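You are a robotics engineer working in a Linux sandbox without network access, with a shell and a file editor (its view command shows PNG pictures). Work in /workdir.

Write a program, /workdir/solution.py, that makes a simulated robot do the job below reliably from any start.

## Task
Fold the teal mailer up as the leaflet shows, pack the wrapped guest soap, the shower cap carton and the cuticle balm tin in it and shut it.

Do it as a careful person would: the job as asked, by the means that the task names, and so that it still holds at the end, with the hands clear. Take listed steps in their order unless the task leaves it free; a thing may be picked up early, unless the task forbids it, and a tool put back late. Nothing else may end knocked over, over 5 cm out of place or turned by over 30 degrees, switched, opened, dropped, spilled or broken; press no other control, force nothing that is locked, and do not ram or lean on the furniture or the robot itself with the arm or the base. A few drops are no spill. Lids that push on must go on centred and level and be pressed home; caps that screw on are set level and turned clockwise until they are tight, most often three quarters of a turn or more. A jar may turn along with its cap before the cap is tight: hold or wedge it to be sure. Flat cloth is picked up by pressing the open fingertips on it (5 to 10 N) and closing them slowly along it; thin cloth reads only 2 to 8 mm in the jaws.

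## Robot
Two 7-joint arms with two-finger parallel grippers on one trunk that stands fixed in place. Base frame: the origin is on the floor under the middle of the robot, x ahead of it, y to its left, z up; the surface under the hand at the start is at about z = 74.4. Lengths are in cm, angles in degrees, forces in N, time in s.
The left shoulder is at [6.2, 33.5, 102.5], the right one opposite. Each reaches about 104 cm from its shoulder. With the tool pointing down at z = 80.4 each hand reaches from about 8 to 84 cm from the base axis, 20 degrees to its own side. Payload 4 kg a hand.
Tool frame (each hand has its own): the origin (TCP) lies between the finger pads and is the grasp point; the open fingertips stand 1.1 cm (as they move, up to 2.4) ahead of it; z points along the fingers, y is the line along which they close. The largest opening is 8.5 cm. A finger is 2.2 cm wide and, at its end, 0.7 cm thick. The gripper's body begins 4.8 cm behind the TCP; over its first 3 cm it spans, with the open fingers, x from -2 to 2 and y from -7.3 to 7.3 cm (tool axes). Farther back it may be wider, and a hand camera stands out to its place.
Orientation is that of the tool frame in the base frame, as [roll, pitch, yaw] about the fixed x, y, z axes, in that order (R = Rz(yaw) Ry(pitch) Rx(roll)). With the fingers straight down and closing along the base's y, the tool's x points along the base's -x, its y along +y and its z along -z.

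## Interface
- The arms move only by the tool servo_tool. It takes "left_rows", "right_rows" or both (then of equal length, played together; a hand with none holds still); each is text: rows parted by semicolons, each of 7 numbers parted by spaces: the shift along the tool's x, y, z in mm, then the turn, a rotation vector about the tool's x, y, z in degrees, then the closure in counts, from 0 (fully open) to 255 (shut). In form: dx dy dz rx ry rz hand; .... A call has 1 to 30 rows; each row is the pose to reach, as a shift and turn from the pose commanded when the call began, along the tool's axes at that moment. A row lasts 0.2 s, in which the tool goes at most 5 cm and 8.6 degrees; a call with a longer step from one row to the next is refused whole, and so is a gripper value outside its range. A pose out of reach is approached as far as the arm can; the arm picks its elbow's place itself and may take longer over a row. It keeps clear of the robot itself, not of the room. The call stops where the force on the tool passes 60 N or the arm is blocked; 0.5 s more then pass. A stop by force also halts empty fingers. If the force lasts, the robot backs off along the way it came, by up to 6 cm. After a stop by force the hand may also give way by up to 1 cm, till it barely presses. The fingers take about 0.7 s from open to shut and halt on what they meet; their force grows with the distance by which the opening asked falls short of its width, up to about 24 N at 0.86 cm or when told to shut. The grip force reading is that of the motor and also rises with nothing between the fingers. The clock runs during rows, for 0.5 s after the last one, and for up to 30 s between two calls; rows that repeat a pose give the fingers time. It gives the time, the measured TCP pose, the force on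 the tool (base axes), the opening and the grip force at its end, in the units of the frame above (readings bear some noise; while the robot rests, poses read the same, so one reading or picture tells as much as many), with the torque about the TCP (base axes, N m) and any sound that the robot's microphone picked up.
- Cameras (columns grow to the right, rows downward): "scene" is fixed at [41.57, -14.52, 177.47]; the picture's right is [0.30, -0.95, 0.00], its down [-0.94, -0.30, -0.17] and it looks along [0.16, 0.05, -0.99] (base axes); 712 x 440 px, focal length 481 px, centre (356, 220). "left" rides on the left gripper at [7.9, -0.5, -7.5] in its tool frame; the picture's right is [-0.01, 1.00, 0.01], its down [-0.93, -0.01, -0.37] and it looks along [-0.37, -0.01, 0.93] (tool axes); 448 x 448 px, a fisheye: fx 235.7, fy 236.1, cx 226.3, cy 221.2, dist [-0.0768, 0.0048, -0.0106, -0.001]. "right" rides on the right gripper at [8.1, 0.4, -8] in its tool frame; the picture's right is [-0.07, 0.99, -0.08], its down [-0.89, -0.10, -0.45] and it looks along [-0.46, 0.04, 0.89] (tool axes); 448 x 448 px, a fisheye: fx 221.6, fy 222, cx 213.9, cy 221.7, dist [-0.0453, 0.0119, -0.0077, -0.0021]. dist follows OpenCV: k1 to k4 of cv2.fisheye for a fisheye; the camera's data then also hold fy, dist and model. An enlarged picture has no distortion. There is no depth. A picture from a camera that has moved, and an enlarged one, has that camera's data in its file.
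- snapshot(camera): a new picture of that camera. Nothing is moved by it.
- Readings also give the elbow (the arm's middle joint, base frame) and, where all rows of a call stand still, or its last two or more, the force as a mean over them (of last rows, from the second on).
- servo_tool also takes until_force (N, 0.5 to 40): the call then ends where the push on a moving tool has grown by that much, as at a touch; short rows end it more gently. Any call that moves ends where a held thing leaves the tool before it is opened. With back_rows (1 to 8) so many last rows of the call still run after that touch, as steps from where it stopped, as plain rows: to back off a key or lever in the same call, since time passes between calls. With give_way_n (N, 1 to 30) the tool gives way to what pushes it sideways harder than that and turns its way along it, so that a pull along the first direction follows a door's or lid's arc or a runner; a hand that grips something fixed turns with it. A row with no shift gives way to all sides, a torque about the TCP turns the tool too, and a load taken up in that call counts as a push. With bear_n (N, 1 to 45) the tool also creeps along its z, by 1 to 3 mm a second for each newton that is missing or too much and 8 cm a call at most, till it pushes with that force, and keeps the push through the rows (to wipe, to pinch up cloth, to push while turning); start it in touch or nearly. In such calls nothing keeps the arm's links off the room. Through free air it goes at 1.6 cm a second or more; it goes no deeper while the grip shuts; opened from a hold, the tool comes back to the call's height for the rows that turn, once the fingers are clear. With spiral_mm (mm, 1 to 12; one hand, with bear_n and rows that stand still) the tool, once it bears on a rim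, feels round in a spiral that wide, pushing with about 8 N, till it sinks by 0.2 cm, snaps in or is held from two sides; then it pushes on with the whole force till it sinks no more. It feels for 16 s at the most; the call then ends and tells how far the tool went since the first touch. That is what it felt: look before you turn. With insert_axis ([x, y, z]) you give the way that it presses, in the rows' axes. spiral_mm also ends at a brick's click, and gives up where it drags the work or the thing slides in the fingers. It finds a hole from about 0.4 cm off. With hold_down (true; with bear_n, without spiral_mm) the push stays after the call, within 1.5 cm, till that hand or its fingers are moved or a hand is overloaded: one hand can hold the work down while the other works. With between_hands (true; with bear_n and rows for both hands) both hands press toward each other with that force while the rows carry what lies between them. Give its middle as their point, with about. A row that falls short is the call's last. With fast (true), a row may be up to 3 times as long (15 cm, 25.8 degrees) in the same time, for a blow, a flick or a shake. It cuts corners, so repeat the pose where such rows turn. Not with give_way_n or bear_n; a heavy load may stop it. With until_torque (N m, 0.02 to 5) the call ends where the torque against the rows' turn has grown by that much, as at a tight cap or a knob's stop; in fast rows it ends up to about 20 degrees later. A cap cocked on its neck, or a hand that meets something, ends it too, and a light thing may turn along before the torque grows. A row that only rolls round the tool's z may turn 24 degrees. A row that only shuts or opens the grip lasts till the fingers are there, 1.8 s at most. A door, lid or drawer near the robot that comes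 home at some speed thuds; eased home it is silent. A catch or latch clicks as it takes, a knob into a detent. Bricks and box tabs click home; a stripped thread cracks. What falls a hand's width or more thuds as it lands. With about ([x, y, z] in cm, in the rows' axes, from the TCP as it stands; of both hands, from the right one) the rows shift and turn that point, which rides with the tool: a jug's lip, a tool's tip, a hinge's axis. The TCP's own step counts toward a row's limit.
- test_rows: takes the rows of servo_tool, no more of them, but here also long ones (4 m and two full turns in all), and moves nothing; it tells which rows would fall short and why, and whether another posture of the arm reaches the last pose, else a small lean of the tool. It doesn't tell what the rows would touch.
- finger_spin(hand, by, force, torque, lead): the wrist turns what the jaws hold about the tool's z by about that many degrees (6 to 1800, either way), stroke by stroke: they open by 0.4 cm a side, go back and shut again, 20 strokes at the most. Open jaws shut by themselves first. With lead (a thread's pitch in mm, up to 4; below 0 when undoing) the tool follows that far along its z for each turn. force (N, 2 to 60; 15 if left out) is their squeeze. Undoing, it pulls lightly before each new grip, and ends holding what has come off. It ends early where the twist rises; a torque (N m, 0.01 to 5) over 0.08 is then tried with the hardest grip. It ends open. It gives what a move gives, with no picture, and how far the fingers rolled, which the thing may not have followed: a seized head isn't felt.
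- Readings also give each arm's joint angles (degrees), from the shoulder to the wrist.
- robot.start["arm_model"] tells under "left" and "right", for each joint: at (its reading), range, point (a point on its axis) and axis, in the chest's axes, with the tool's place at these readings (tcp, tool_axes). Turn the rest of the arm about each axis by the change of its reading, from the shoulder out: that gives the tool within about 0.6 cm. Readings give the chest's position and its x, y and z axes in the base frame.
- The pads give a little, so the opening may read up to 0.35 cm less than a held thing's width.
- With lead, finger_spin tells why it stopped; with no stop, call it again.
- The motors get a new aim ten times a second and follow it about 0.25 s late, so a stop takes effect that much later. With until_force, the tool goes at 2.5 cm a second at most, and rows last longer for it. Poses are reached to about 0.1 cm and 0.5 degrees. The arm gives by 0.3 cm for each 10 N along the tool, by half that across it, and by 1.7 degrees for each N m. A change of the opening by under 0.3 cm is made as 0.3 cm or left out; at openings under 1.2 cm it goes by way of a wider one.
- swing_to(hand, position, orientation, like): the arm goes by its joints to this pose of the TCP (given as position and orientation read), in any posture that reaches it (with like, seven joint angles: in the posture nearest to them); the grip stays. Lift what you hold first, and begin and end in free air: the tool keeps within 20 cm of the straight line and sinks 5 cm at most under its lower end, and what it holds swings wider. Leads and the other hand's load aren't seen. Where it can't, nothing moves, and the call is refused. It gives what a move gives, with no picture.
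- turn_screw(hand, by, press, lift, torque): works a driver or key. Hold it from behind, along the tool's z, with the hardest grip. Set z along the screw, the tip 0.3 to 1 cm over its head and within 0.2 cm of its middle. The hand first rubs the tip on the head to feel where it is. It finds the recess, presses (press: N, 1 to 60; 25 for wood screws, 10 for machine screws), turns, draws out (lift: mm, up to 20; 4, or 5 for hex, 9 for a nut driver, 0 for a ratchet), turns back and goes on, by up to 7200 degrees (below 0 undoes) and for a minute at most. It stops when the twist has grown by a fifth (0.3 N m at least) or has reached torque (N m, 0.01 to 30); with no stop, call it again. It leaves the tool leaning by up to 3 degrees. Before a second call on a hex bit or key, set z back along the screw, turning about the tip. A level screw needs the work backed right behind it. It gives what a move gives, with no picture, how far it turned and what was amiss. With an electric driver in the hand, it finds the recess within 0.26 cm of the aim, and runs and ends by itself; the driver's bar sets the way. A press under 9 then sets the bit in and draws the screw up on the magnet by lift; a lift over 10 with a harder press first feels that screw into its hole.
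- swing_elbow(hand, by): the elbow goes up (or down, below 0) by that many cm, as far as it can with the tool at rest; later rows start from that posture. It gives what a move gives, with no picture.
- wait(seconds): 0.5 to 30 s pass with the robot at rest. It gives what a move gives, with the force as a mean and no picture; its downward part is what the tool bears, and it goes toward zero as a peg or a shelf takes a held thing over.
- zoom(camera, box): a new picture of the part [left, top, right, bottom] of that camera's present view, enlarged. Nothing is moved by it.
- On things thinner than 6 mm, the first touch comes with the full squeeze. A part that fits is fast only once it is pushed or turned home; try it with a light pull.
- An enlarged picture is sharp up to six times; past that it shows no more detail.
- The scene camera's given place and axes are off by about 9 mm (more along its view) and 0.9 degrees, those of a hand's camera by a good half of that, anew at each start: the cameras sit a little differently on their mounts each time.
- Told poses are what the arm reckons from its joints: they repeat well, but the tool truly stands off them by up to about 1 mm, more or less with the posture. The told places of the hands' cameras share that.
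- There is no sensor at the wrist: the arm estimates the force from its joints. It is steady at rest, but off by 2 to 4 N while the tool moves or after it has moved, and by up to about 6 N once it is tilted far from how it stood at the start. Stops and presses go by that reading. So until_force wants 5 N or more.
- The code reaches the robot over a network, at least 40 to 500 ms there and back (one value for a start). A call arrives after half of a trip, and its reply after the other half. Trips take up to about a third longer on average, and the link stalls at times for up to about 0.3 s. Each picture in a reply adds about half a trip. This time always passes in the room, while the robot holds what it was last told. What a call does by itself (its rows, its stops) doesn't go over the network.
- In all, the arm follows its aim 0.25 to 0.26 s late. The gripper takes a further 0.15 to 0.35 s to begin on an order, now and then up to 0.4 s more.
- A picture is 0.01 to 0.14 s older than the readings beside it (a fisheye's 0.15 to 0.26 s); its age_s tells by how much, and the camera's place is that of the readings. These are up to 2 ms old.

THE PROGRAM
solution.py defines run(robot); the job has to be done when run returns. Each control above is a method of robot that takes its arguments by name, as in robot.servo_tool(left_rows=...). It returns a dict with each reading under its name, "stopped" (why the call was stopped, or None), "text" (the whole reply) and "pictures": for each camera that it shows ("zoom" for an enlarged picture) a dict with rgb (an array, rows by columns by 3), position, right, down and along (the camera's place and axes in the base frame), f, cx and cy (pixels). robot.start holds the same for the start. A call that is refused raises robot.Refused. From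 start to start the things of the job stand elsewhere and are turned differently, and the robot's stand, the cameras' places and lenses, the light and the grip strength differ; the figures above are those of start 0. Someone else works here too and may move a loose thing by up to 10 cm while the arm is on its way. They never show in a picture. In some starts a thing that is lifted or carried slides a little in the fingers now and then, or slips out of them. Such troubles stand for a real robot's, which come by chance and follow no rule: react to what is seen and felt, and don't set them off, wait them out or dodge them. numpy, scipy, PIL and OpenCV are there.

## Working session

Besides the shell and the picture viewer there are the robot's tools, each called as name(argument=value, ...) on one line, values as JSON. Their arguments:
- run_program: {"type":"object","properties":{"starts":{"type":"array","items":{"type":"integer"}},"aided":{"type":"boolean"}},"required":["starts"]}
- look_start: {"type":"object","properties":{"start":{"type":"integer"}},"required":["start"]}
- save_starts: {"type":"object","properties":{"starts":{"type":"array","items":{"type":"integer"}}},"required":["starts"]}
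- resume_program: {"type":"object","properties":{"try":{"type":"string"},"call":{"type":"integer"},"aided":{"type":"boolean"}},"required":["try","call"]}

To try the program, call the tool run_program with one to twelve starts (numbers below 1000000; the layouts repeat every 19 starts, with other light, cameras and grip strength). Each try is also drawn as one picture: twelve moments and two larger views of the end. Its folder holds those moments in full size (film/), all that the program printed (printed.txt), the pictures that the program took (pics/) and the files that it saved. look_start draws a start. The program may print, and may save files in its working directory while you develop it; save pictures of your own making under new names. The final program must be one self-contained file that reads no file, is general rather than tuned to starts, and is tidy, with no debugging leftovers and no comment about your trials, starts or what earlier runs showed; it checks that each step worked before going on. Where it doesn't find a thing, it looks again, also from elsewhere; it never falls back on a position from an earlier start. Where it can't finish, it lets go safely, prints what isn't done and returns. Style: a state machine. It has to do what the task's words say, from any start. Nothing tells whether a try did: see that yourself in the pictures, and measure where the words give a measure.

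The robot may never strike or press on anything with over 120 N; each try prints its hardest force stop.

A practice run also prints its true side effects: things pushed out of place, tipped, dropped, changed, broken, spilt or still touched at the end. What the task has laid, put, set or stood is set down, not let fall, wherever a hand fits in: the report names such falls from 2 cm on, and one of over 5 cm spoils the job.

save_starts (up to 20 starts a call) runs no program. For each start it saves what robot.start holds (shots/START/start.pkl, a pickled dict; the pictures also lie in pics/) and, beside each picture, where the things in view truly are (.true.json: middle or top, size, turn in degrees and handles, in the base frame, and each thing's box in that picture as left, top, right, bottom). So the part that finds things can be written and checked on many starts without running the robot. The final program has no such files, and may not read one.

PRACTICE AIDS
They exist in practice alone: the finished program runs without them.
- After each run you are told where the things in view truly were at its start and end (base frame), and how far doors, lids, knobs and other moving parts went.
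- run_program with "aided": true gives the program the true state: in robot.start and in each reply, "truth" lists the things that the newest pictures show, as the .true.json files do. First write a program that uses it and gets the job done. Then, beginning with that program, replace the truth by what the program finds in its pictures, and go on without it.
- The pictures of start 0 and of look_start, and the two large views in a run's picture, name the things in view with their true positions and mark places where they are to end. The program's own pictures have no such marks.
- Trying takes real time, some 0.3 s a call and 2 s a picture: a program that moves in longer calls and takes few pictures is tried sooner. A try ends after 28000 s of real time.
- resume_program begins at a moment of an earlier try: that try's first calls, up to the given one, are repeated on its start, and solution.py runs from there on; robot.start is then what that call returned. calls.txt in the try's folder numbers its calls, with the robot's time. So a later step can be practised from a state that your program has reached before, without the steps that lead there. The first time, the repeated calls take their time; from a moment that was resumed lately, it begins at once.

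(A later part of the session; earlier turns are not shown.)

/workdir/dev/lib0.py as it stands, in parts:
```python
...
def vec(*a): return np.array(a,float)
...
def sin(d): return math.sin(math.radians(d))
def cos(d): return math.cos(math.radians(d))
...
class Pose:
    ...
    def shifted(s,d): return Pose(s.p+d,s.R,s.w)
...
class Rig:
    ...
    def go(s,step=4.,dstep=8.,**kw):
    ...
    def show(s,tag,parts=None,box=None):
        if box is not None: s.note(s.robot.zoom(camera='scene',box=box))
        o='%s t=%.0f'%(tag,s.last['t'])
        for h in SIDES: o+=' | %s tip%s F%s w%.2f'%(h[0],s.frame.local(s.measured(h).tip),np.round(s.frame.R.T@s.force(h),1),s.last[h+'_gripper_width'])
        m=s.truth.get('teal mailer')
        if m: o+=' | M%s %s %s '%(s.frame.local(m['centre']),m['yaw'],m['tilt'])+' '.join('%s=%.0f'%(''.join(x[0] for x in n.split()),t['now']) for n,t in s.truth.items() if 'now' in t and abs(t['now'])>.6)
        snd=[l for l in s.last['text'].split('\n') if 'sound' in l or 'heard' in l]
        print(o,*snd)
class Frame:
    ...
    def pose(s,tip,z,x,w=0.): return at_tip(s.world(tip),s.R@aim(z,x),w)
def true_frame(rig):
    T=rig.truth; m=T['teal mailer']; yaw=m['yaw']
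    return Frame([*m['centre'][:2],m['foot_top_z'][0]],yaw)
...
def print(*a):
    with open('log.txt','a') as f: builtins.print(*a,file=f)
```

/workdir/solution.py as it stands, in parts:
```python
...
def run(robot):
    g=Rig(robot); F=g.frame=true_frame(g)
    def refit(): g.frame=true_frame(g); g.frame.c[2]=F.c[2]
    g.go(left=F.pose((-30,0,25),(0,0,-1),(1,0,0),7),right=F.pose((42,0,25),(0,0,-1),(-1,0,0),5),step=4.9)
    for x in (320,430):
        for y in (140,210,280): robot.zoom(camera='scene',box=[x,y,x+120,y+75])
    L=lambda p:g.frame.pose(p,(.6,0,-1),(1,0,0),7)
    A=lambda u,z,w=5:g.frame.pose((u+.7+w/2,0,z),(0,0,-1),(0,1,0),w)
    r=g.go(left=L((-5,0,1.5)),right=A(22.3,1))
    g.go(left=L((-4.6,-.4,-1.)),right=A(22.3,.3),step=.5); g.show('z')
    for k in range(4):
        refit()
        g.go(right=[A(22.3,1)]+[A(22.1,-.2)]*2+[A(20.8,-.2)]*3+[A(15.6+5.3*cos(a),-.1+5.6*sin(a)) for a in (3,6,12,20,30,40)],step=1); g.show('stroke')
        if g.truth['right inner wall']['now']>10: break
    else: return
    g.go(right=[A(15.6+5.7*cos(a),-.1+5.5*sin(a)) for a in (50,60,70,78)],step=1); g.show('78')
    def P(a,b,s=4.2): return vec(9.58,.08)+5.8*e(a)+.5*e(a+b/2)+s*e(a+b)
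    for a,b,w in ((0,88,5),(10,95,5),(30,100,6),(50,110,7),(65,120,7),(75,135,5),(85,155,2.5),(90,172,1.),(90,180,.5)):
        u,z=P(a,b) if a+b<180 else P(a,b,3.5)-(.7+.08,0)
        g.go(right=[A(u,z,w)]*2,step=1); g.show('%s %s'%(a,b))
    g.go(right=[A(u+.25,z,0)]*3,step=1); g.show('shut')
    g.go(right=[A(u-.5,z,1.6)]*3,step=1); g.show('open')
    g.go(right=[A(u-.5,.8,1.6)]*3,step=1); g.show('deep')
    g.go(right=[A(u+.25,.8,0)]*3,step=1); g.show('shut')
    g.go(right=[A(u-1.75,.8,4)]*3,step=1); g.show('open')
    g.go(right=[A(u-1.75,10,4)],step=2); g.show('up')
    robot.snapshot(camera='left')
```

```bash
/workdir/dev/L
```

```text
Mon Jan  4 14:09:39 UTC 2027
z t=10 | l tip[-4.89 -0.13  0.63] F[-5.4 -5.4 26.5] w7.49 | r tip[25.49 -0.02  0.32] F[-0.7  0.3 -0.4] w5.02 | M[0.  0.  0.1] -97.0 0 
stroke t=14 | l tip[-4.88 -0.13  0.63] F[-5.4 -5.3 26.3] w7.49 | r tip[22.85 -0.09  3.52] F[-1.5 -0.9 -1.3] w5.02 | M[0.  0.  0.1] -97.0 0 
stroke t=18 | l tip[-4.87 -0.13  0.62] F[-5.2 -5.2 26.1] w7.49 | r tip[22.82 -0.07  3.51] F[ 0.1 -1.6 -1.8] w5.02 | M[0.  0.  0.1] -97.0 0 
stroke t=22 | l tip[-4.87 -0.13  0.62] F[-5.1 -5.2 26.4] w7.49 | r tip[22.85 -0.04  3.6 ] F[-1.1 -0.6 -1. ] w5.02 | M[-0.01  0.1   0.1 ] -97.0 0 
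stroke t=26 | l tip[-4.85 -0.22  0.62] F[-5.1 -5.4 26.3] w7.49 | r tip[22.87 -0.02  3.51] F[-0.4 -1.  -0.6] w5.02 | M[0.  0.  0.1] -97.0 0 
```

```bash
cd /workdir; cp dev/e1.py dev/e_side.py; cat > dev/e1.py <<'EOF'
def zoom_at(robot,cam,P,half):
    c=robot.snapshot(camera=cam)['pictures'][cam]
    d=P-c['position']; q=np.array([[[d@c['right'],d@c['down'],d@c['along']]]])
    K=np.array([[c['f'],0,c['cx']],[0,c['fy'],c['cy']],[0,0,1.]])
    x,y=cv2.fisheye.projectPoints(q,np.zeros(3),np.zeros(3),K,c['dist'])[0][0,0]
    robot.zoom(camera=cam,box=[int(x-half),int(y-half),int(x+half),int(y+half)])
def run(robot):
    g=Rig(robot); F=g.frame=true_frame(g)
    A=lambda u,z,w=5:g.frame.pose((u+.7+w/2,0,z),(0,0,-1),(0,1,0),w)
    g.go(right=A(22.3,1))
    for u,z in ((22.3,.1),(22.3,-.1),(22.3,-.3),(21.6,-.3),(21.3,-.3),(21,-.3),(20.6,-.3)):
        g.go(right=[A(u,z)]*2,step=.5); g.show('%s %s'%(u,z)); print(g.last['right_orientation'])
    g.go(right=A(24,5),left=g.cmd['left'].shifted(Z*10))
    for w in (0,5):
        g.go(left=F.pose((0,-2,8),(0,0,-1),(0,-1,0),8.5),right=F.pose((0,8,10),(-1,0,-.5),(0,1,0),w))
        zoom_at(robot,'left',g.cmd['right'].p,70)
EOF
cat dev/lib0.py dev/e1.py > solution.py
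```

```text
(no output)
```

resume_program(try="012_start17", call=9, aided=true)

```text
start 17: the program crashed; ended at 24 s after 12 calls; force stops 0; side effects: none; picture: runs/013_start17/film.png
truly, at the start (base frame, cm): teal mailer middle [51.9, 2.8, 74.9], turned -97.0 degrees; wrapped guest soap middle [64.2, -23.4, 75.7], turned -145.0 degrees; teal mailer inside top [52.3, 2.8, 75.0], turned -97.0 degrees; shower cap carton middle [40.5, -25.9, 75.7], turned -27.0 degrees; cuticle balm tin middle [47.4, 33.3, 75.6], turned -134.0 degrees; teal mailer right inner wall middle [49.7, -15.8, 74.9], turned to 0.0 degrees (shut 90.0, open 0.0); teal mailer right wall top middle [50.1, -12.7, 74.9], turned to 0.0 degrees (shut 90.0, open 0.0); teal mailer right outer wall middle [50.4, -9.6, 74.9], turned to -0.0 degrees (shut 90.0, open 0.0); teal mailer left front ear middle [45.1, 15.5, 74.9], turned to -0.0 degrees (shut 90.0, open 0.0); teal mailer right back ear middle [58.8, -9.9, 74.9], turned to 0.0 degrees (shut 90.0, open 0.0); teal mailer right front ear middle [42.3, -7.9, 74.9], turned to -0.0 degrees (shut 90.0, open 0.0); teal mailer left outer wall middle [53.4, 15.2, 74.9], turned to -0.0 degrees (shut 90.0, open 0.0); teal mailer left wall top middle [53.8, 18.3, 74.9], turned to 0.0 degrees (shut 90.0, open 0.0); teal mailer front wall middle [43.5, 3.8, 74.9], turned to 0.0 degrees (shut 90.0, open 0.0); teal mailer left inner wall middle [54.2, 21.4, 74.9], turned to 0.0 degrees (shut 90.0, open 0.0); teal mailer right lid wing middle [67.6, -10.1, 74.9], turned to 0.0 degrees (shut 90.0, open 0.0)
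truly, at the end (base frame, cm): teal mailer middle [51.9, 2.8, 74.9], turned -97.0 degrees; wrapped guest soap middle [64.2, -23.4, 75.7], turned -145.0 degrees; teal mailer inside top [52.3, 2.7, 75.0], turned -97.0 degrees; shower cap carton middle [40.5, -25.9, 75.7], turned -27.0 degrees; cuticle balm tin middle [47.4, 33.3, 75.6], turned -134.0 degrees; teal mailer front wall middle [43.5, 3.8, 74.9], turned to 0.0 degrees (shut 90.0, open 0.0); teal mailer back wall middle [60.4, 1.8, 74.9], turned to 0.0 degrees (shut 90.0, open 0.0); teal mailer lid middle [68.7, 0.8, 74.9], turned to -0.0 degrees (shut 90.0, open 0.0); teal mailer right outer wall middle [50.4, -9.6, 74.9], turned to 0.0 degrees (shut 90.0, open 0.0); teal mailer right back ear middle [58.8, -9.9, 74.9], turned to 0.0 degrees (shut 90.0, open 0.0); teal mailer left outer wall middle [53.4, 15.2, 74.9], turned to 0.0 degrees (shut 90.0, open 0.0); teal mailer right front ear middle [42.2, -7.9, 74.9], turned to 0.0 degrees (shut 90.0, open 0.0); teal mailer left front ear middle [45.0, 15.5, 74.9], turned to 0.0 degrees (shut 90.0, open 0.0); teal mailer right lid wing middle [67.5, -10.1, 74.9], turned to 0.0 degrees (shut 90.0, open 0.0); teal mailer right wall top middle [50.1, -12.7, 74.9], turned to -0.0 degrees (shut 90.0, open 0.0); teal mailer left wall top middle [53.8, 18.3, 74.9], turned to -0.0 degrees (shut 90.0, open 0.0)
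truly, parts that move: teal mailer right inner wall turns from 90 (shut) to 0 (open) degrees: 0 at the start, 0 to 0 on the way, -0 at the end; teal mailer right wall top turns from 90 (shut) to 0 (open) degrees: 0 at the start, 0 to 0 on the way, -0 at the end; teal mailer right outer wall turns from 90 (shut) to 0 (open) degrees: -0 at the start, -0 to -0 on the way, 0 at the end; teal mailer left front ear turns from 90 (shut) to 0 (open) degrees: -0 at the start, -0 to -0 on the way, 0 at the end; teal mailer right back ear turns from 90 (shut) to 0 (open) degrees: 0 at the start, 0 to 0 on the way, 0 at the end; teal mailer right front ear turns from 90 (shut) to 0 (open) degrees: -0 at the start, -0 to -0 on the way, 0 at the end; teal mailer left outer wall turns from 90 (shut) to 0 (open) degrees: -0 at the start, -0 to -0 on the way, 0 at the end; teal mailer left wall top turns from 90 (shut) to 0 (open) degrees: 0 at the start, 0 to 0 on the way, -0 at the end
Traceback (most recent call last):
  File "solution.py", line 103, in run
    zoom_at(robot,'left',g.cmd['right'].p,70)
    ~~~~~~~^^^^^^^^^^^^^^^^^^^^^^^^^^^^^^^^^^
  File "solution.py", line 93, in zoom_at
    robot.zoom(camera=cam,box=[int(x-half),int(y-half),int(x+half),int(y+half)])
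    ~~~~~~~~~~^^^^^^^^^^^^^^^^^^^^^^^^^^^^^^^^^^^^^^^^^^^^^^^^^^^^^^^^^^^^^^^^^^
Refused: 475 is not a number from 0 to 448
```

```bash
/workdir/dev/L; cd /workdir; cat > dev/P <<'EOF'
#!/usr/bin/env python3
import sys,glob,cv2,numpy as np
pat=sys.argv[1] if len(sys.argv)>1 else 'zoom'
run=sorted(glob.glob('/workdir/runs/'+(sys.argv[2] if len(sys.argv)>2 else '')+'*'))[-1]
f=sorted(glob.glob(run+'/pics/*'+pat+'*.png'))
if len(sys.argv)>3: f=eval('f['+sys.argv[3]+']')
print(f)
a=[cv2.imread(x) for x in f]; H=440
a=[cv2.resize(x,(x.shape[1]*H//x.shape[0],H)) for x in a]
for x,n in zip(a,f): cv2.putText(x,n.split('/')[-1],(3,15),0,.5,(0,0,255),1)
rows=[[]]
for x in a:
    if sum(y.shape[1] for y in rows[-1])+x.shape[1]>1440: rows.append([])
    rows[-1].append(x)
rows=[np.hstack(r) for r in rows]; W=max(r.shape[1] for r in rows)
cv2.imwrite('/workdir/dev/v.png',np.vstack([np.pad(r,((0,0),(0,W-r.shape[1]),(0,0))) for r in rows]))
EOF
chmod +x dev/P; dev/P
```

```text
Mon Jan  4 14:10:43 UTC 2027
22.3 0.1 t=12 | l tip[-4.86 -0.15  0.64] F[-5.4 -5.1 26.1] w7.49 | r tip[25.56 -0.07  0.08] F[-1.1 -0.4 -0.4] w5.02 | M[0.  0.  0.1] -97.0 0 
[-180.0, 0.2, -7.0]
22.3 -0.1 t=14 | l tip[-4.86 -0.15  0.64] F[-5.3 -5.1 26.3] w7.49 | r tip[25.53 -0.05  0.01] F[-1.6 -0.2  0.8] w5.02 | M[0.  0.  0.1] -97.0 0 
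[-180.0, 0.1, -7.0]
22.3 -0.3 t=15 | l tip[-4.86 -0.15  0.64] F[-5.2 -4.9 26.2] w7.49 | r tip[25.54 -0.05  0.  ] F[-1.3 -2.6  5.9] w5.05 | M[0.  0.  0.1] -97.0 0 
[-180.0, 0.1, -7.0]
21.6 -0.3 t=16 | l tip[-4.86 -0.15  0.64] F[-5.1 -5.1 26.2] w7.49 | r tip[25.08 -0.02 -0.01] F[ 2.  -2.   6.3] w5.08 | M[0.  0.  0.1] -97.0 0 
[179.8, 0.1, -7.2]
21.3 -0.3 t=17 | l tip[-4.86 -0.15  0.64] F[-5.4 -5.1 26.2] w7.49 | r tip[24.79 -0.   -0.02] F[ 2.9 -1.9  5.5] w5.08 | M[0.  0.  0.1] -97.0 0 
[179.7, 0.1, -7.2]
21 -0.3 t=18 | l tip[-4.86 -0.15  0.64] F[-5.3 -5.1 26.3] w7.49 | r tip[24.53  0.   -0.02] F[ 3.1 -1.6  4.9] w5.12 | M[0.  0.  0.1] -97.0 0 
[179.6, 0.1, -7.2]
20.6 -0.3 t=19 | l tip[-4.85 -0.14  0.64] F[-5.1 -5.2 26.2] w7.49 | r tip[24.08  0.03  0.02] F[ 2.6 -1.1  4.7] w5.15 | M[0.  0.  0.1] -97.0 0 
[179.7, 0.1, -7.2]
[]Traceback (most recent call last):
  File "/workdir/dev/P", line 15, in <module>
    rows=[np.hstack(r) for r in rows]; W=max(r.shape[1] for r in rows)
          ~~~~~~~~~^^^
    return _nx.concatenate(arrs, 1, dtype=dtype, casting=casting)
           ~~~~~~~~~~~~~~~^^^^^^^^^^^^^^^^^^^^^^^^^^^^^^^^^^^^^^^
ValueError: need at least one array to concatenate
```

View /workdir/dev/v.png

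```text
The path /workdir/dev/v.png does not exist. Please provide a valid path.
```

```bash
cd /workdir; python3 - <<'EOF'
s=open('dev/e_side.py').read()
a=s.index("    g.go(left=F.pose((-30"); b=s.index("    L=lambda")
s=s[:a]+s[b:]
s=s.replace("A=lambda u,z,w=5","A=lambda u,z,w=0")
s=s.replace("""    r=g.go(left=L((-5,0,1.5)),right=A(22.3,1))
    g.go(left=L((-4.6,-.4,-1.)),right=A(22.3,.3),step=.5); g.show('z')
""","""    g.go(right=[A(22.3,1)]*5)
""")
s=s.replace("((0,88,5),(10,95,5),(30,100,6),(50,110,7),(65,120,7),","((0,88,0),(10,95,0),(30,100,0),(50,110,0),(65,120,0),(66,122,7),")
s=s.replace("g.go(right=[A(u,z,w)]*2,step=1)","g.go(right=[A(u,z,w)]*2,step=.6)")
open('dev/e1.py','w').write(s)
EOF
cat dev/lib0.py dev/e1.py > solution.py
```

```text
(no output)
```

resume_program(try="012_start17", call=9, aided=true)

```text
start 17: the program ran to its end; ended at 28 s after 5 calls; force stops 0; side effects: guest box is still touched; picture: runs/014_start17/film.png
truly, at the start (base frame, cm): teal mailer middle [51.9, 2.8, 74.9], turned -97.0 degrees; wrapped guest soap middle [64.2, -23.4, 75.7], turned -145.0 degrees; teal mailer inside top [52.3, 2.8, 75.0], turned -97.0 degrees; shower cap carton middle [40.5, -25.9, 75.7], turned -27.0 degrees; cuticle balm tin middle [47.4, 33.3, 75.6], turned -134.0 degrees; teal mailer right inner wall middle [49.7, -15.8, 74.9], turned to 0.0 degrees (shut 90.0, open 0.0); teal mailer right wall top middle [50.1, -12.7, 74.9], turned to 0.0 degrees (shut 90.0, open 0.0); teal mailer right outer wall middle [50.4, -9.6, 74.9], turned to -0.0 degrees (shut 90.0, open 0.0); teal mailer left front ear middle [45.1, 15.5, 74.9], turned to -0.0 degrees (shut 90.0, open 0.0); teal mailer right back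 ear middle [58.8, -9.9, 74.9], turned to 0.0 degrees (shut 90.0, open 0.0); teal mailer right front ear middle [42.3, -7.9, 74.9], turned to -0.0 degrees (shut 90.0, open 0.0); teal mailer left outer wall middle [53.4, 15.2, 74.9], turned to -0.0 degrees (shut 90.0, open 0.0); teal mailer left wall top middle [53.8, 18.3, 74.9], turned to 0.0 degrees (shut 90.0, open 0.0); teal mailer front wall middle [43.5, 3.8, 74.9], turned to 0.0 degrees (shut 90.0, open 0.0); teal mailer left inner wall middle [54.2, 21.4, 74.9], turned to 0.0 degrees (shut 90.0, open 0.0); teal mailer right lid wing middle [67.6, -10.1, 74.9], turned to 0.0 degrees (shut 90.0, open 0.0)
truly, at the end (base frame, cm): teal mailer middle [52.0, 2.8, 74.9], turned -97.0 degrees; wrapped guest soap middle [64.2, -23.4, 75.7], turned -145.0 degrees; teal mailer inside top [52.4, 2.7, 75.0], turned -97.0 degrees; shower cap carton middle [40.5, -25.9, 75.7], turned -27.0 degrees; cuticle balm tin middle [47.4, 33.3, 75.6], turned -134.0 degrees; teal mailer right inner wall middle [49.7, -15.8, 74.9], turned to 0.0 degrees (shut 90.0, open 0.0); teal mailer left outer wall middle [53.5, 15.2, 74.9], turned to 0.0 degrees (shut 90.0, open 0.0); teal mailer right wall top middle [50.1, -12.7, 74.9], turned to -0.0 degrees (shut 90.0, open 0.0); teal mailer right outer wall middle [50.5, -9.6, 74.9], turned to 0.0 degrees (shut 90.0, open 0.0); teal mailer front wall middle [43.5, 3.8, 74.9], turned to 0.0 degrees (shut 90.0, open 0.0); teal mailer left wall top middle [53.8, 18.3, 74.9], turned to -0.0 degrees (shut 90.0, open 0.0); teal mailer left front ear middle [45.1, 15.5, 74.9], turned to 0.0 degrees (shut 90.0, open 0.0); teal mailer back wall middle [60.4, 1.8, 74.9], turned to 0.0 degrees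 (shut 90.0, open 0.0); teal mailer left back ear middle [61.7, 13.5, 74.9], turned to 0.0 degrees (shut 90.0, open 0.0); teal mailer right front ear middle [42.3, -7.9, 74.9], turned to 0.0 degrees (shut 90.0, open 0.0); teal mailer left inner wall middle [54.2, 21.4, 74.9], turned to -0.0 degrees (shut 90.0, open 0.0)
truly, parts that move: teal mailer right inner wall turns from 90 (shut) to 0 (open) degrees: 0 at the start, 0 to 0 on the way, 0 at the end; teal mailer right wall top turns from 90 (shut) to 0 (open) degrees: 0 at the start, 0 to 0 on the way, -0 at the end; teal mailer right outer wall turns from 90 (shut) to 0 (open) degrees: -0 at the start, -0 to -0 on the way, 0 at the end; teal mailer left front ear turns from 90 (shut) to 0 (open) degrees: -0 at the start, -0 to -0 on the way, 0 at the end; teal mailer right back ear turns from 90 (shut) to 0 (open) degrees: 0 at the start, 0 to 0 on the way, 0 at the end; teal mailer right front ear turns from 90 (shut) to 0 (open) degrees: -0 at the start, -0 to -0 on the way, 0 at the end; teal mailer left outer wall turns from 90 (shut) to 0 (open) degrees: -0 at the start, -0 to -0 on the way, 0 at the end; teal mailer left wall top turns from 90 (shut) to 0 (open) degrees: 0 at the start, 0 to 0 on the way, -0 at the end
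```

```bash
/workdir/dev/L; /workdir/dev/P zoom 012
```

```text
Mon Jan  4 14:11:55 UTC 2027
stroke t=16 | l tip[-4.86 -0.15  0.63] F[-5.4 -5.3 26.4] w7.49 | r tip[20.38 -0.02  3.53] F[-1.2 -0.8 -1.1] w0.00 | M[0.  0.  0.1] -97.0 0 
stroke t=20 | l tip[-4.85 -0.14  0.63] F[-5.1 -5.3 26.2] w7.49 | r tip[20.35 -0.01  3.51] F[-0.9 -1.6 -1.4] w0.00 | M[-0.01  0.1   0.1 ] -97.0 0 
stroke t=24 | l tip[-4.84 -0.24  0.63] F[-5.2 -5.2 26.3] w7.49 | r tip[20.31 -0.07  3.57] F[ 0.1 -0.7  0.2] w0.00 | M[0.  0.  0.1] -97.0 0 
stroke t=28 | l tip[-4.83 -0.24  0.63] F[-5.1 -5.3 26.1] w7.49 | r tip[20.4  -0.06  3.57] F[-0.5 -1.1 -1.5] w0.00 | M[0.  0.  0.1] -97.0 0 
['/workdir/runs/012_start17/pics/002_zoom.png', '/workdir/runs/012_start17/pics/003_zoom.png', '/workdir/runs/012_start17/pics/004_zoom.png', '/workdir/runs/012_start17/pics/005_zoom.png', '/workdir/runs/012_start17/pics/006_zoom.png', '/workdir/runs/012_start17/pics/007_zoom.png']
```

View /workdir/dev/v.png

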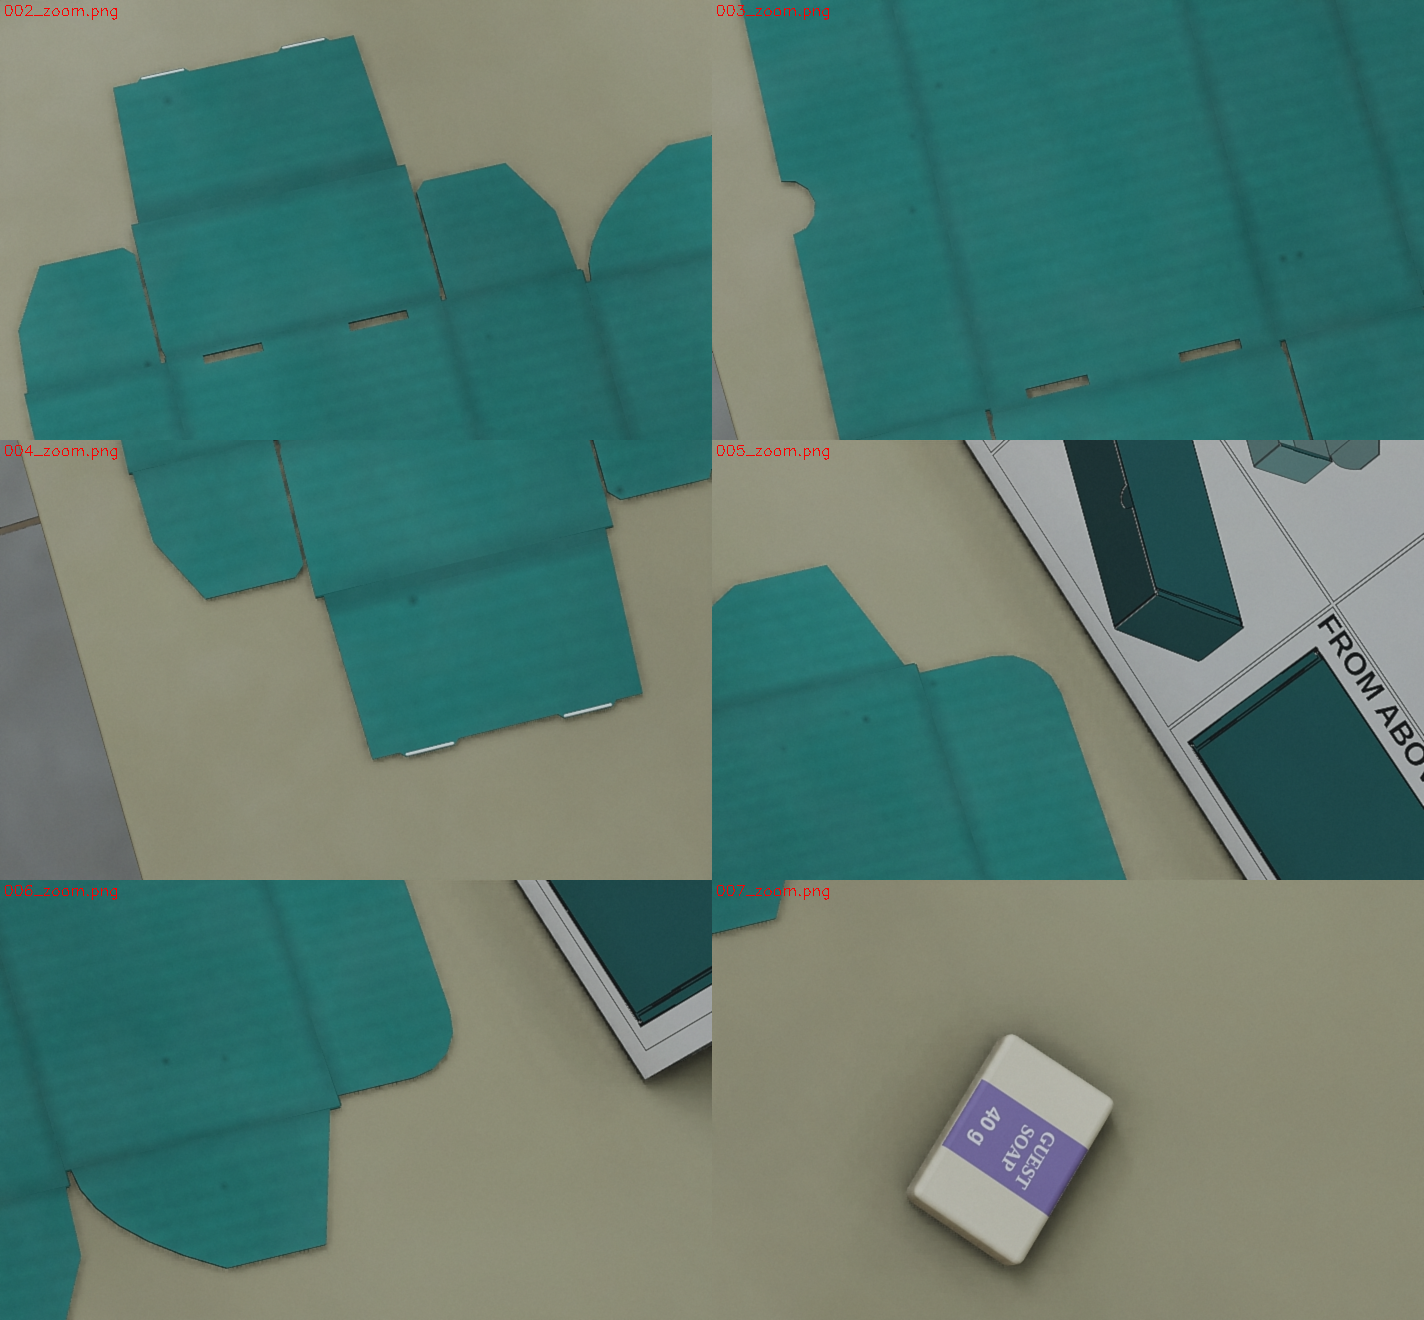

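```bash
cd /workdir; cp dev/e1.py dev/e_side.py; cat > dev/e1.py <<'EOF'
def run(robot):
    g=Rig(robot); F=g.frame=true_frame(g)
    for v,t in ((0,0),(3,0),(0,8)):
        A=lambda u,z,w=0:g.frame.pose((u+.65,v,z+.65*sin(t)),(sin(t),0,-cos(t)),(0,1,0),w)
        g.go(right=[A(22.3,1)]*4+[A(22.3,-.2)])
        for u in (21.6,21.2,20.8,20.4,20.):
            g.go(right=[A(u,-.2)],step=.5); g.show('%s'%(u))
        g.go(right=[A(20,1)],step=.3); g.show('up')
        g.go(right=[A(23,1)],step=2); g.show('free')
EOF
cat dev/lib0.py dev/e1.py > solution.py; cat > dev/outline.py <<'EOF'
import cv2,json,numpy as np
from scipy.optimize import least_squares
D='runs/012_start17/pics/'
def ray(n,x,y):
    c=json.load(open(D+'%03d_zoom.json'%n)); x-=712*((n)%2); y-=440*((n-2)//2)
    d=np.array(c['along'])+np.array(c['right'])*(x-c['cx'])/c['f']+np.array(c['down'])*(y-c['cy'])/c['f']
    p=np.array(c['position']); P=p+d*(75-p[2])/d[2]-[51.9,2.8,0]
    a=np.radians(-97); return np.array([P[0]*np.cos(a)+P[1]*np.sin(a),-P[0]*np.sin(a)+P[1]*np.cos(a)])
src=[ray(2,132,225),ray(2,405,165),ray(4,316,598),ray(4,612,526),ray(5,916,664),ray(6,341,1106),ray(2,583,269)]
dst=[(-15.87,-5.6),(-15.87,5.6),(15.87,-5.6),(15.87,5.6),(-8.75,22.36),(8.75,22.36),(-9.33,11.39)]
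H,_=cv2.findHomography(np.array(dst),np.array(src)); print(np.round(cv2.perspectiveTransform(np.array([src]),np.linalg.inv(H))[0],2))
s=25;a=np.radians(-97)
u,v=np.meshgrid(np.arange(-24,24,1/s),np.arange(30,-14,-1/s))
q=cv2.perspectiveTransform(np.stack([u,v],-1),H);u,v=q[...,0],q[...,1]
out=np.zeros(u.shape+(3,),'u1')
for n in range(2,7):
    c=json.load(open(D+'%03d_zoom.json'%n));im=cv2.imread(D+'%03d_zoom.png'%n)
    P=np.stack([51.9+u*np.cos(a)-v*np.sin(a),2.8+u*np.sin(a)+v*np.cos(a),u*0+75],-1)-c['position']
    z=P@c['along'];x=P@c['right']/z*c['f']+c['cx'];y=P@c['down']/z*c['f']+c['cy']
    m=cv2.remap(im,x.astype('f'),y.astype('f'),cv2.INTER_LINEAR);k=(x>1)&(y>1)&(x<710)&(y<438);out[k]=m[k]
cv2.imwrite('dev/ortho.png',out)
o=out.astype(int); m=((o[...,1]-o[...,2])>35).astype('u1')
cs,_=cv2.findContours(m,cv2.RETR_LIST,cv2.CHAIN_APPROX_NONE)
for c in cs:
    if len(c)>60: print([(round(x/s-24,2),round(30-y/s,2)) for x,y in cv2.approxPolyDP(c,1.8,True)[:,0].tolist()])
EOF
python3 dev/outline.py
```

```text
[[-15.83  -5.7 ]
 [-15.73   5.7 ]
 [ 15.88  -5.66]
 [ 15.77   5.71]
 [ -8.84  22.29]
 [  8.94  22.29]
 [ -9.52  11.48]]
[(-9.48, -1.76), (-9.16, -1.84), (-9.16, -4.12), (-9.24, -4.2), (-9.52, -4.2), (-9.6, -4.08), (-9.6, -2.6)]
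[(9.24, -1.72), (9.52, -1.72), (9.6, -1.84), (9.6, -4.08), (9.44, -4.2), (9.16, -4.12), (9.16, -1.8)]
[(-9.48, 4.2), (-9.2, 4.2), (-9.12, 4.08), (-9.12, 2.24), (-9.24, 1.76), (-9.56, 1.84), (-9.56, 4.12)]
[(9.24, 4.24), (9.56, 4.16), (9.52, 1.8), (9.2, 1.8), (9.12, 1.92), (9.12, 4.12)]
[(-22.0, 5.0), (-22.16, 2.04), (-22.04, 1.84), (-22.04, -0.52), (-22.24, -3.96), (-22.08, -4.2), (-22.12, -5.04), (-21.48, -5.16), (-15.92, -5.4), (-15.8, -5.72), (-9.68, -5.68), (-9.6, -5.8), (-9.72, -5.92), (-14.56, -5.92), (-14.92, -6.28), (-14.96, -9.72), (-12.36, -11.16), (-9.72, -11.32), (-9.56, -11.48), (-1.16, -11.44), (-1.0, -10.92), (-0.6, -10.52), (-0.12, -10.36), (0.6, -10.52), (1.0, -10.92), (1.16, -11.44), (9.44, -11.44), (9.92, -11.24), (12.24, -11.12), (14.92, -9.68), (14.92, -6.28), (14.48, -5.84), (9.76, -5.88), (9.6, -5.76), (9.68, -5.64), (15.64, -5.68), (15.84, -5.6), (15.84, -5.4), (15.96, -5.32), (22.04, -5.0), (22.04, -4.04), (22.16, -3.92), (22.08, -3.6), (22.08, -2.08), (22.16, -1.96), (22.04, -1.8), (22.0, 1.92), (22.12, 2.08), (22.04, 2.2), (22.08, 4.04), (21.96, 4.16), (21.92, 5.12), (15.84, 5.4), (15.68, 5.72), (10.16, 5.72), (9.68, 5.64), (9.56, 5.76), (9.68, 5.92), (14.48, 5.92), (14.84, 6.32), (14.76, 9.72), (12.2, 11.08), (9.64, 11.24), (9.52, 11.4), (8.96, 11.48), (9.0, 11.68), (9.88, 11.84), (10.64, 12.2), (11.4, 12.76), (12.36, 13.76), (13.92, 16.12), (13.96, 20.0), (13.64, 20.2), (9.04, 21.76), (8.92, 21.88), (8.92, 22.2), (8.48, 22.32), (8.44, 25.44), (8.32, 26.0), (7.72, 26.88), (6.92, 27.32), (6.32, 27.44), (-6.28, 27.44), (-7.04, 27.28), (-7.64, 26.92), (-8.24, 26.16), (-8.44, 25.36), (-8.44, 22.36), (-8.88, 22.2), (-8.88, 21.92), (-9.0, 21.76), (-13.96, 20.04), (-13.92, 16.12), (-12.36, 13.76), (-11.36, 12.72), (-10.6, 12.16), (-9.68, 11.76), (-9.0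, 11.68), (-8.92, 11.48), (-9.44, 11.4), (-9.6, 11.2), (-12.28, 11.04), (-14.72, 9.72), (-14.84, 9.56), (-14.84, 6.24), (-14.48, 5.88), (-9.64, 5.88), (-9.56, 5.68), (-9.68, 5.6), (-10.12, 5.68), (-15.64, 5.68), (-15.88, 5.32), (-19.56, 5.2)]
```

resume_program(try="012_start17", call=9, aided=true)

```text
start 17: the program ran to its end; ended at 37 s after 24 calls; force stops 0; side effects: guest box is still touched; picture: runs/015_start17/film.png
truly, at the start (base frame, cm): teal mailer middle [51.9, 2.8, 74.9], turned -97.0 degrees; wrapped guest soap middle [64.2, -23.4, 75.7], turned -145.0 degrees; teal mailer inside top [52.3, 2.8, 75.0], turned -97.0 degrees; shower cap carton middle [40.5, -25.9, 75.7], turned -27.0 degrees; cuticle balm tin middle [47.4, 33.3, 75.6], turned -134.0 degrees; teal mailer right inner wall middle [49.7, -15.8, 74.9], turned to 0.0 degrees (shut 90.0, open 0.0); teal mailer right wall top middle [50.1, -12.7, 74.9], turned to 0.0 degrees (shut 90.0, open 0.0); teal mailer right outer wall middle [50.4, -9.6, 74.9], turned to -0.0 degrees (shut 90.0, open 0.0); teal mailer left front ear middle [45.1, 15.5, 74.9], turned to -0.0 degrees (shut 90.0, open 0.0); teal mailer right back ear middle [58.8, -9.9, 74.9], turned to 0.0 degrees (shut 90.0, open 0.0); teal mailer right front ear middle [42.3, -7.9, 74.9], turned to -0.0 degrees (shut 90.0, open 0.0); teal mailer left outer wall middle [53.4, 15.2, 74.9], turned to -0.0 degrees (shut 90.0, open 0.0); teal mailer left wall top middle [53.8, 18.3, 74.9], turned to 0.0 degrees (shut 90.0, open 0.0); teal mailer front wall middle [43.5, 3.8, 74.9], turned to 0.0 degrees (shut 90.0, open 0.0); teal mailer left inner wall middle [54.2, 21.4, 74.9], turned to 0.0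 degrees (shut 90.0, open 0.0); teal mailer right lid wing middle [67.6, -10.1, 74.9], turned to 0.0 degrees (shut 90.0, open 0.0)
truly, at the end (base frame, cm): teal mailer middle [52.0, 2.8, 74.9], turned -97.0 degrees; wrapped guest soap middle [64.2, -23.4, 75.7], turned -145.0 degrees; teal mailer inside top [52.4, 2.7, 75.0], turned -97.0 degrees; shower cap carton middle [40.5, -25.9, 75.7], turned -27.0 degrees; cuticle balm tin middle [47.4, 33.3, 75.6], turned -134.0 degrees; teal mailer right inner wall middle [49.7, -15.8, 74.9], turned to 0.0 degrees (shut 90.0, open 0.0); teal mailer left outer wall middle [53.5, 15.2, 74.9], turned to 0.0 degrees (shut 90.0, open 0.0); teal mailer right wall top middle [50.1, -12.7, 74.9], turned to -0.0 degrees (shut 90.0, open 0.0); teal mailer front wall middle [43.6, 3.8, 74.9], turned to 0.0 degrees (shut 90.0, open 0.0); teal mailer left wall top middle [53.8, 18.3, 74.9], turned to -0.0 degrees (shut 90.0, open 0.0); teal mailer left front ear middle [45.1, 15.5, 74.9], turned to 0.0 degrees (shut 90.0, open 0.0); teal mailer back wall middle [60.4, 1.8, 74.9], turned to 0.0 degrees (shut 90.0, open 0.0); teal mailer left back ear middle [61.7, 13.5, 74.9], turned to 0.0 degrees (shut 90.0, open 0.0); teal mailer right outer wall middle [50.5, -9.6, 74.9], turned to 0.0 degrees (shut 90.0, open 0.0); teal mailer left inner wall middle [54.2, 21.4, 74.9], turned to -0.0 degrees (shut 90.0, open 0.0); teal mailer right front ear middle [42.3, -7.9, 74.9], turned to 0.0 degrees (shut 90.0, open 0.0)
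truly, parts that move: teal mailer right inner wall turns from 90 (shut) to 0 (open) degrees: 0 at the start, 0 to 0 on the way, 0 at the end; teal mailer right wall top turns from 90 (shut) to 0 (open) degrees: 0 at the start, 0 to 0 on the way, -0 at the end; teal mailer right outer wall turns from 90 (shut) to 0 (open) degrees: -0 at the start, -0 to -0 on the way, 0 at the end; teal mailer left front ear turns from 90 (shut) to 0 (open) degrees: -0 at the start, -0 to -0 on the way, 0 at the end; teal mailer right back ear turns from 90 (shut) to 0 (open) degrees: 0 at the start, 0 to 0 on the way, -0 at the end; teal mailer right front ear turns from 90 (shut) to 0 (open) degrees: -0 at the start, -0 to -0 on the way, 0 at the end; teal mailer left outer wall turns from 90 (shut) to 0 (open) degrees: -0 at the start, -0 to -0 on the way, 0 at the end; teal mailer left wall top turns from 90 (shut) to 0 (open) degrees: 0 at the start, 0 to 0 on the way, -0 at the end
```

```bash
/workdir/dev/L | cut -d'|' -f1,3,4
```

```text
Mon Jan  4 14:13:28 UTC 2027
21.6 t=13 | r tip[22.45  0.03 -0.03] F[ 1.7 -0.9  3.1] w0.00 | M[0.  0.  0.1] -97.0 0 
21.2 t=14 | r tip[22.1   0.03 -0.04] F[ 2.  -0.4  3.3] w0.00 | M[0.  0.  0.1] -97.0 0 
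20.8 t=15 | r tip[21.72  0.03  0.16] F[ 3.  -0.3  6.5] w0.00 | M[0.  0.  0.1] -97.0 0 
20.4 t=16 | r tip[21.32  0.02  0.17] F[ 3.3 -1.9  8.1] w0.00 | M[0.  0.  0.1] -97.0 0 
20.0 t=16 | r tip[20.92  0.08  0.16] F[ 3.6 -2.1  8.6] w0.00 | M[0.  0.  0.1] -97.0 0 
up t=18 | r tip[20.66 -0.05  1.03] F[-0.6 -1.7 -1.6] w0.00 | M[0.  0.  0.1] -97.0 0 
free t=19 | r tip[23.68 -0.06  1.04] F[-0.7 -1.3  0. ] w0.00 | M[-0.01  0.1   0.1 ] -97.0 0 
21.6 t=22 | r tip[22.49  3.02 -0.03] F[ 2.1 -0.8  4.8] w0.00 | M[-0.01  0.1   0.1 ] -97.0 0 
21.2 t=23 | r tip[22.14  3.03  0.14] F[ 4.  -1.   6.6] w0.00 | M[-0.01  0.1   0.1 ] -97.0 0 
20.8 t=24 | r tip[21.67  3.05  0.19] F[ 3.9 -1.4  7.4] w0.00 | M[-0.01  0.1   0.1 ] -97.0 0 
20.4 t=24 | r tip[21.4   3.06  0.17] F[ 5.2 -2.7  8.7] w0.00 | M[-0.01  0.1   0.1 ] -97.0 0 
20.0 t=25 | r tip[20.98  3.13  0.16] F[ 5.2 -2.   8.5] w0.00 | M[-0.01  0.1   0.1 ] -97.0 0 
up t=27 | r tip[20.68  2.98  1.05] F[ 0.1 -0.8  0.1] w0.00 | M[-0.01  0.1   0.1 ] -97.0 0 
free t=28 | r tip[23.65  2.96  1.03] F[-1.  -1.6 -1.6] w0.00 | M[-0.01  0.1   0.1 ] -97.0 0 
21.6 t=30 | r tip[22.38  0.03  0.03] F[ 3.  -0.5  3.5] w0.00 | M[-0.01  0.1   0.1 ] -97.0 0 
21.2 t=31 | r tip[22.02 -0.01  0.14] F[ 3.1 -1.5  5.5] w0.00 | M[-0.01  0.1   0.1 ] -97.0 0 
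20.8 t=32 | r tip[21.61  0.03  0.18] F[ 3.4 -1.3  6.5] w0.00 | M[-0.01  0.1   0.1 ] -97.0 0 
20.4 t=33 | r tip[21.27  0.05  0.19] F[ 3.5 -0.4  5.8] w0.00 | M[-0.01  0.1   0.1 ] -97.0 0 
20.0 t=34 | r tip[20.85  0.04  0.19] F[3.6 0.1 6.1] w0.00 | M[-0.01  0.1   0.1 ] -97.0 0 
up t=35 | r tip[20.64 -0.04  1.11] F[-0.4 -1.2 -0.2] w0.00 | M[-0.01  0.1   0.1 ] -97.0 0 
free t=36 | r tip[23.68 -0.    1.11] F[-0.3  0.3  0.9] w0.00 | M[-0.01  0.1   0.1 ] -97.0 0 
```

```bash
cd /workdir; cat > dev/e1.py <<'EOF'
def run(robot):
    g=Rig(robot); F=g.frame=true_frame(g)
    def B(p,n,x,t,w=8.5):
        n=vec(*n); z=-n*sin(t)-Z*cos(t); y=-n*cos(t)+Z*sin(t)
        return g.frame.pose(vec(*p)+y*w/2,z,x,w)
    for name,E,n,x,R in (('side',(21.6,0,0),(1,0,0),(0,1,0),6),('front',(4,-11.4,0),(0,-1,0),(1,0,0),5.8),('tuck',(4,27.5,0),(0,1,0),(1,0,0),5.2),('wing',(13.8,18,0),(1,0,0),(0,1,0),5.)):
        E=vec(*E);n=vec(*n)
        g.go(right=g.cmd['right'].shifted(Z*6))
        g.go(right=B(E+n+Z*8,n,x,3))
        g.go(right=[B(E+n*.8+Z,n,x,3)]*2+[B(E+n*.6-Z*.15,n,x,3)]*2); g.show(name)
        g.go(right=[B(E-n*.8-Z*.15,n,x,3)],step=.5); g.show('in')
        for a in (8,20,40):
            g.go(right=[B(E-n*R+(R-.7)*n*cos(a)+Z*(R-.4)*sin(a),n,x,3+a/4)],step=.4); g.show('arc')
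        g.go(right=g.cmd['right'].shifted(F.R@n*3),step=2); g.show('free')
EOF
cat dev/lib0.py dev/e1.py > solution.py
```

```text
(no output)
```

resume_program(try="012_start17", call=9, aided=true)

```text
start 17: the program ran to its end; ended at 61 s after 32 calls; force stops 0; side effects: guest box is still touched; picture: runs/016_start17/film.png
truly, at the start (base frame, cm): teal mailer middle [51.9, 2.8, 74.9], turned -97.0 degrees; wrapped guest soap middle [64.2, -23.4, 75.7], turned -145.0 degrees; teal mailer inside top [52.3, 2.8, 75.0], turned -97.0 degrees; shower cap carton middle [40.5, -25.9, 75.7], turned -27.0 degrees; cuticle balm tin middle [47.4, 33.3, 75.6], turned -134.0 degrees; teal mailer right inner wall middle [49.7, -15.8, 74.9], turned to 0.0 degrees (shut 90.0, open 0.0); teal mailer right wall top middle [50.1, -12.7, 74.9], turned to 0.0 degrees (shut 90.0, open 0.0); teal mailer right outer wall middle [50.4, -9.6, 74.9], turned to -0.0 degrees (shut 90.0, open 0.0); teal mailer left front ear middle [45.1, 15.5, 74.9], turned to -0.0 degrees (shut 90.0, open 0.0); teal mailer right back ear middle [58.8, -9.9, 74.9], turned to 0.0 degrees (shut 90.0, open 0.0); teal mailer right front ear middle [42.3, -7.9, 74.9], turned to -0.0 degrees (shut 90.0, open 0.0); teal mailer left outer wall middle [53.4, 15.2, 74.9], turned to -0.0 degrees (shut 90.0, open 0.0); teal mailer left wall top middle [53.8, 18.3, 74.9], turned to 0.0 degrees (shut 90.0, open 0.0); teal mailer front wall middle [43.5, 3.8, 74.9], turned to 0.0 degrees (shut 90.0, open 0.0); teal mailer left inner wall middle [54.2, 21.4, 74.9], turned to 0.0 degrees (shut 90.0, open 0.0); teal mailer right lid wing middle [67.6, -10.1, 74.9], turned to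 0.0 degrees (shut 90.0, open 0.0)
truly, at the end (base frame, cm): teal mailer middle [52.3, 2.7, 74.9], turned -96.0 degrees; wrapped guest soap middle [64.2, -23.4, 75.7], turned -145.0 degrees; teal mailer inside top [52.7, 2.7, 75.0], turned -96.0 degrees; shower cap carton middle [40.5, -25.9, 75.7], turned -27.0 degrees; cuticle balm tin middle [47.4, 33.3, 75.6], turned -134.0 degrees; teal mailer right lid wing middle [68.1, -9.8, 75.4], turned to 12.8 degrees (shut 90.0, open 0.0); teal mailer left outer wall middle [53.5, 15.2, 74.9], turned to 0.0 degrees (shut 90.0, open 0.0); teal mailer front wall middle [43.9, 3.6, 74.9], turned to 0.0 degrees (shut 90.0, open 0.0); teal mailer right back ear middle [59.4, -9.9, 74.9], turned to 0.1 degrees (shut 90.0, open 0.0); teal mailer left front ear middle [45.2, 15.3, 74.9], turned to 0.1 degrees (shut 90.0, open 0.0); teal mailer left wall top middle [53.9, 18.3, 74.9], turned to -0.0 degrees (shut 90.0, open 0.0); teal mailer back wall middle [60.7, 1.9, 74.9], turned to -0.0 degrees (shut 90.0, open 0.0); teal mailer left back ear middle [61.8, 13.6, 74.9], turned to 0.0 degrees (shut 90.0, open 0.0); teal mailer lid middle [69.1, 1.0, 74.9], turned to 0.0 degrees (shut 90.0, open 0.0); teal mailer left inner wall middle [54.2, 21.3, 74.9], turned to -0.0 degrees (shut 90.0, open 0.0); teal mailer tuck flap middle [77.1, 0.2, 74.9], turned to 0.0 degrees (shut 90.0, open 0.0)
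truly, parts that move: teal mailer right inner wall turns from 90 (shut) to 0 (open) degrees: 0 at the start, 0 to 0 on the way, 0 at the end; teal mailer right wall top turns from 90 (shut) to 0 (open) degrees: 0 at the start, 0 to 0 on the way, -0 at the end; teal mailer right outer wall turns from 90 (shut) to 0 (open) degrees: -0 at the start, -0 to 0.1 on the way, 0.1 at the end; teal mailer left front ear turns from 90 (shut) to 0 (open) degrees: -0 at the start, -0 to 0.1 on the way, 0.1 at the end; teal mailer right back ear turns from 90 (shut) to 0 (open) degrees: 0 at the start, 0 to 0.1 on the way, 0.1 at the end; teal mailer right front ear turns from 90 (shut) to 0 (open) degrees: -0 at the start, -0 to 0.1 on the way, 0.1 at the end; teal mailer left outer wall turns from 90 (shut) to 0 (open) degrees: -0 at the start, -0 to -0 on the way, 0 at the end; teal mailer left wall top turns from 90 (shut) to 0 (open) degrees: 0 at the start, 0 to 0 on the way, -0 at the end
```

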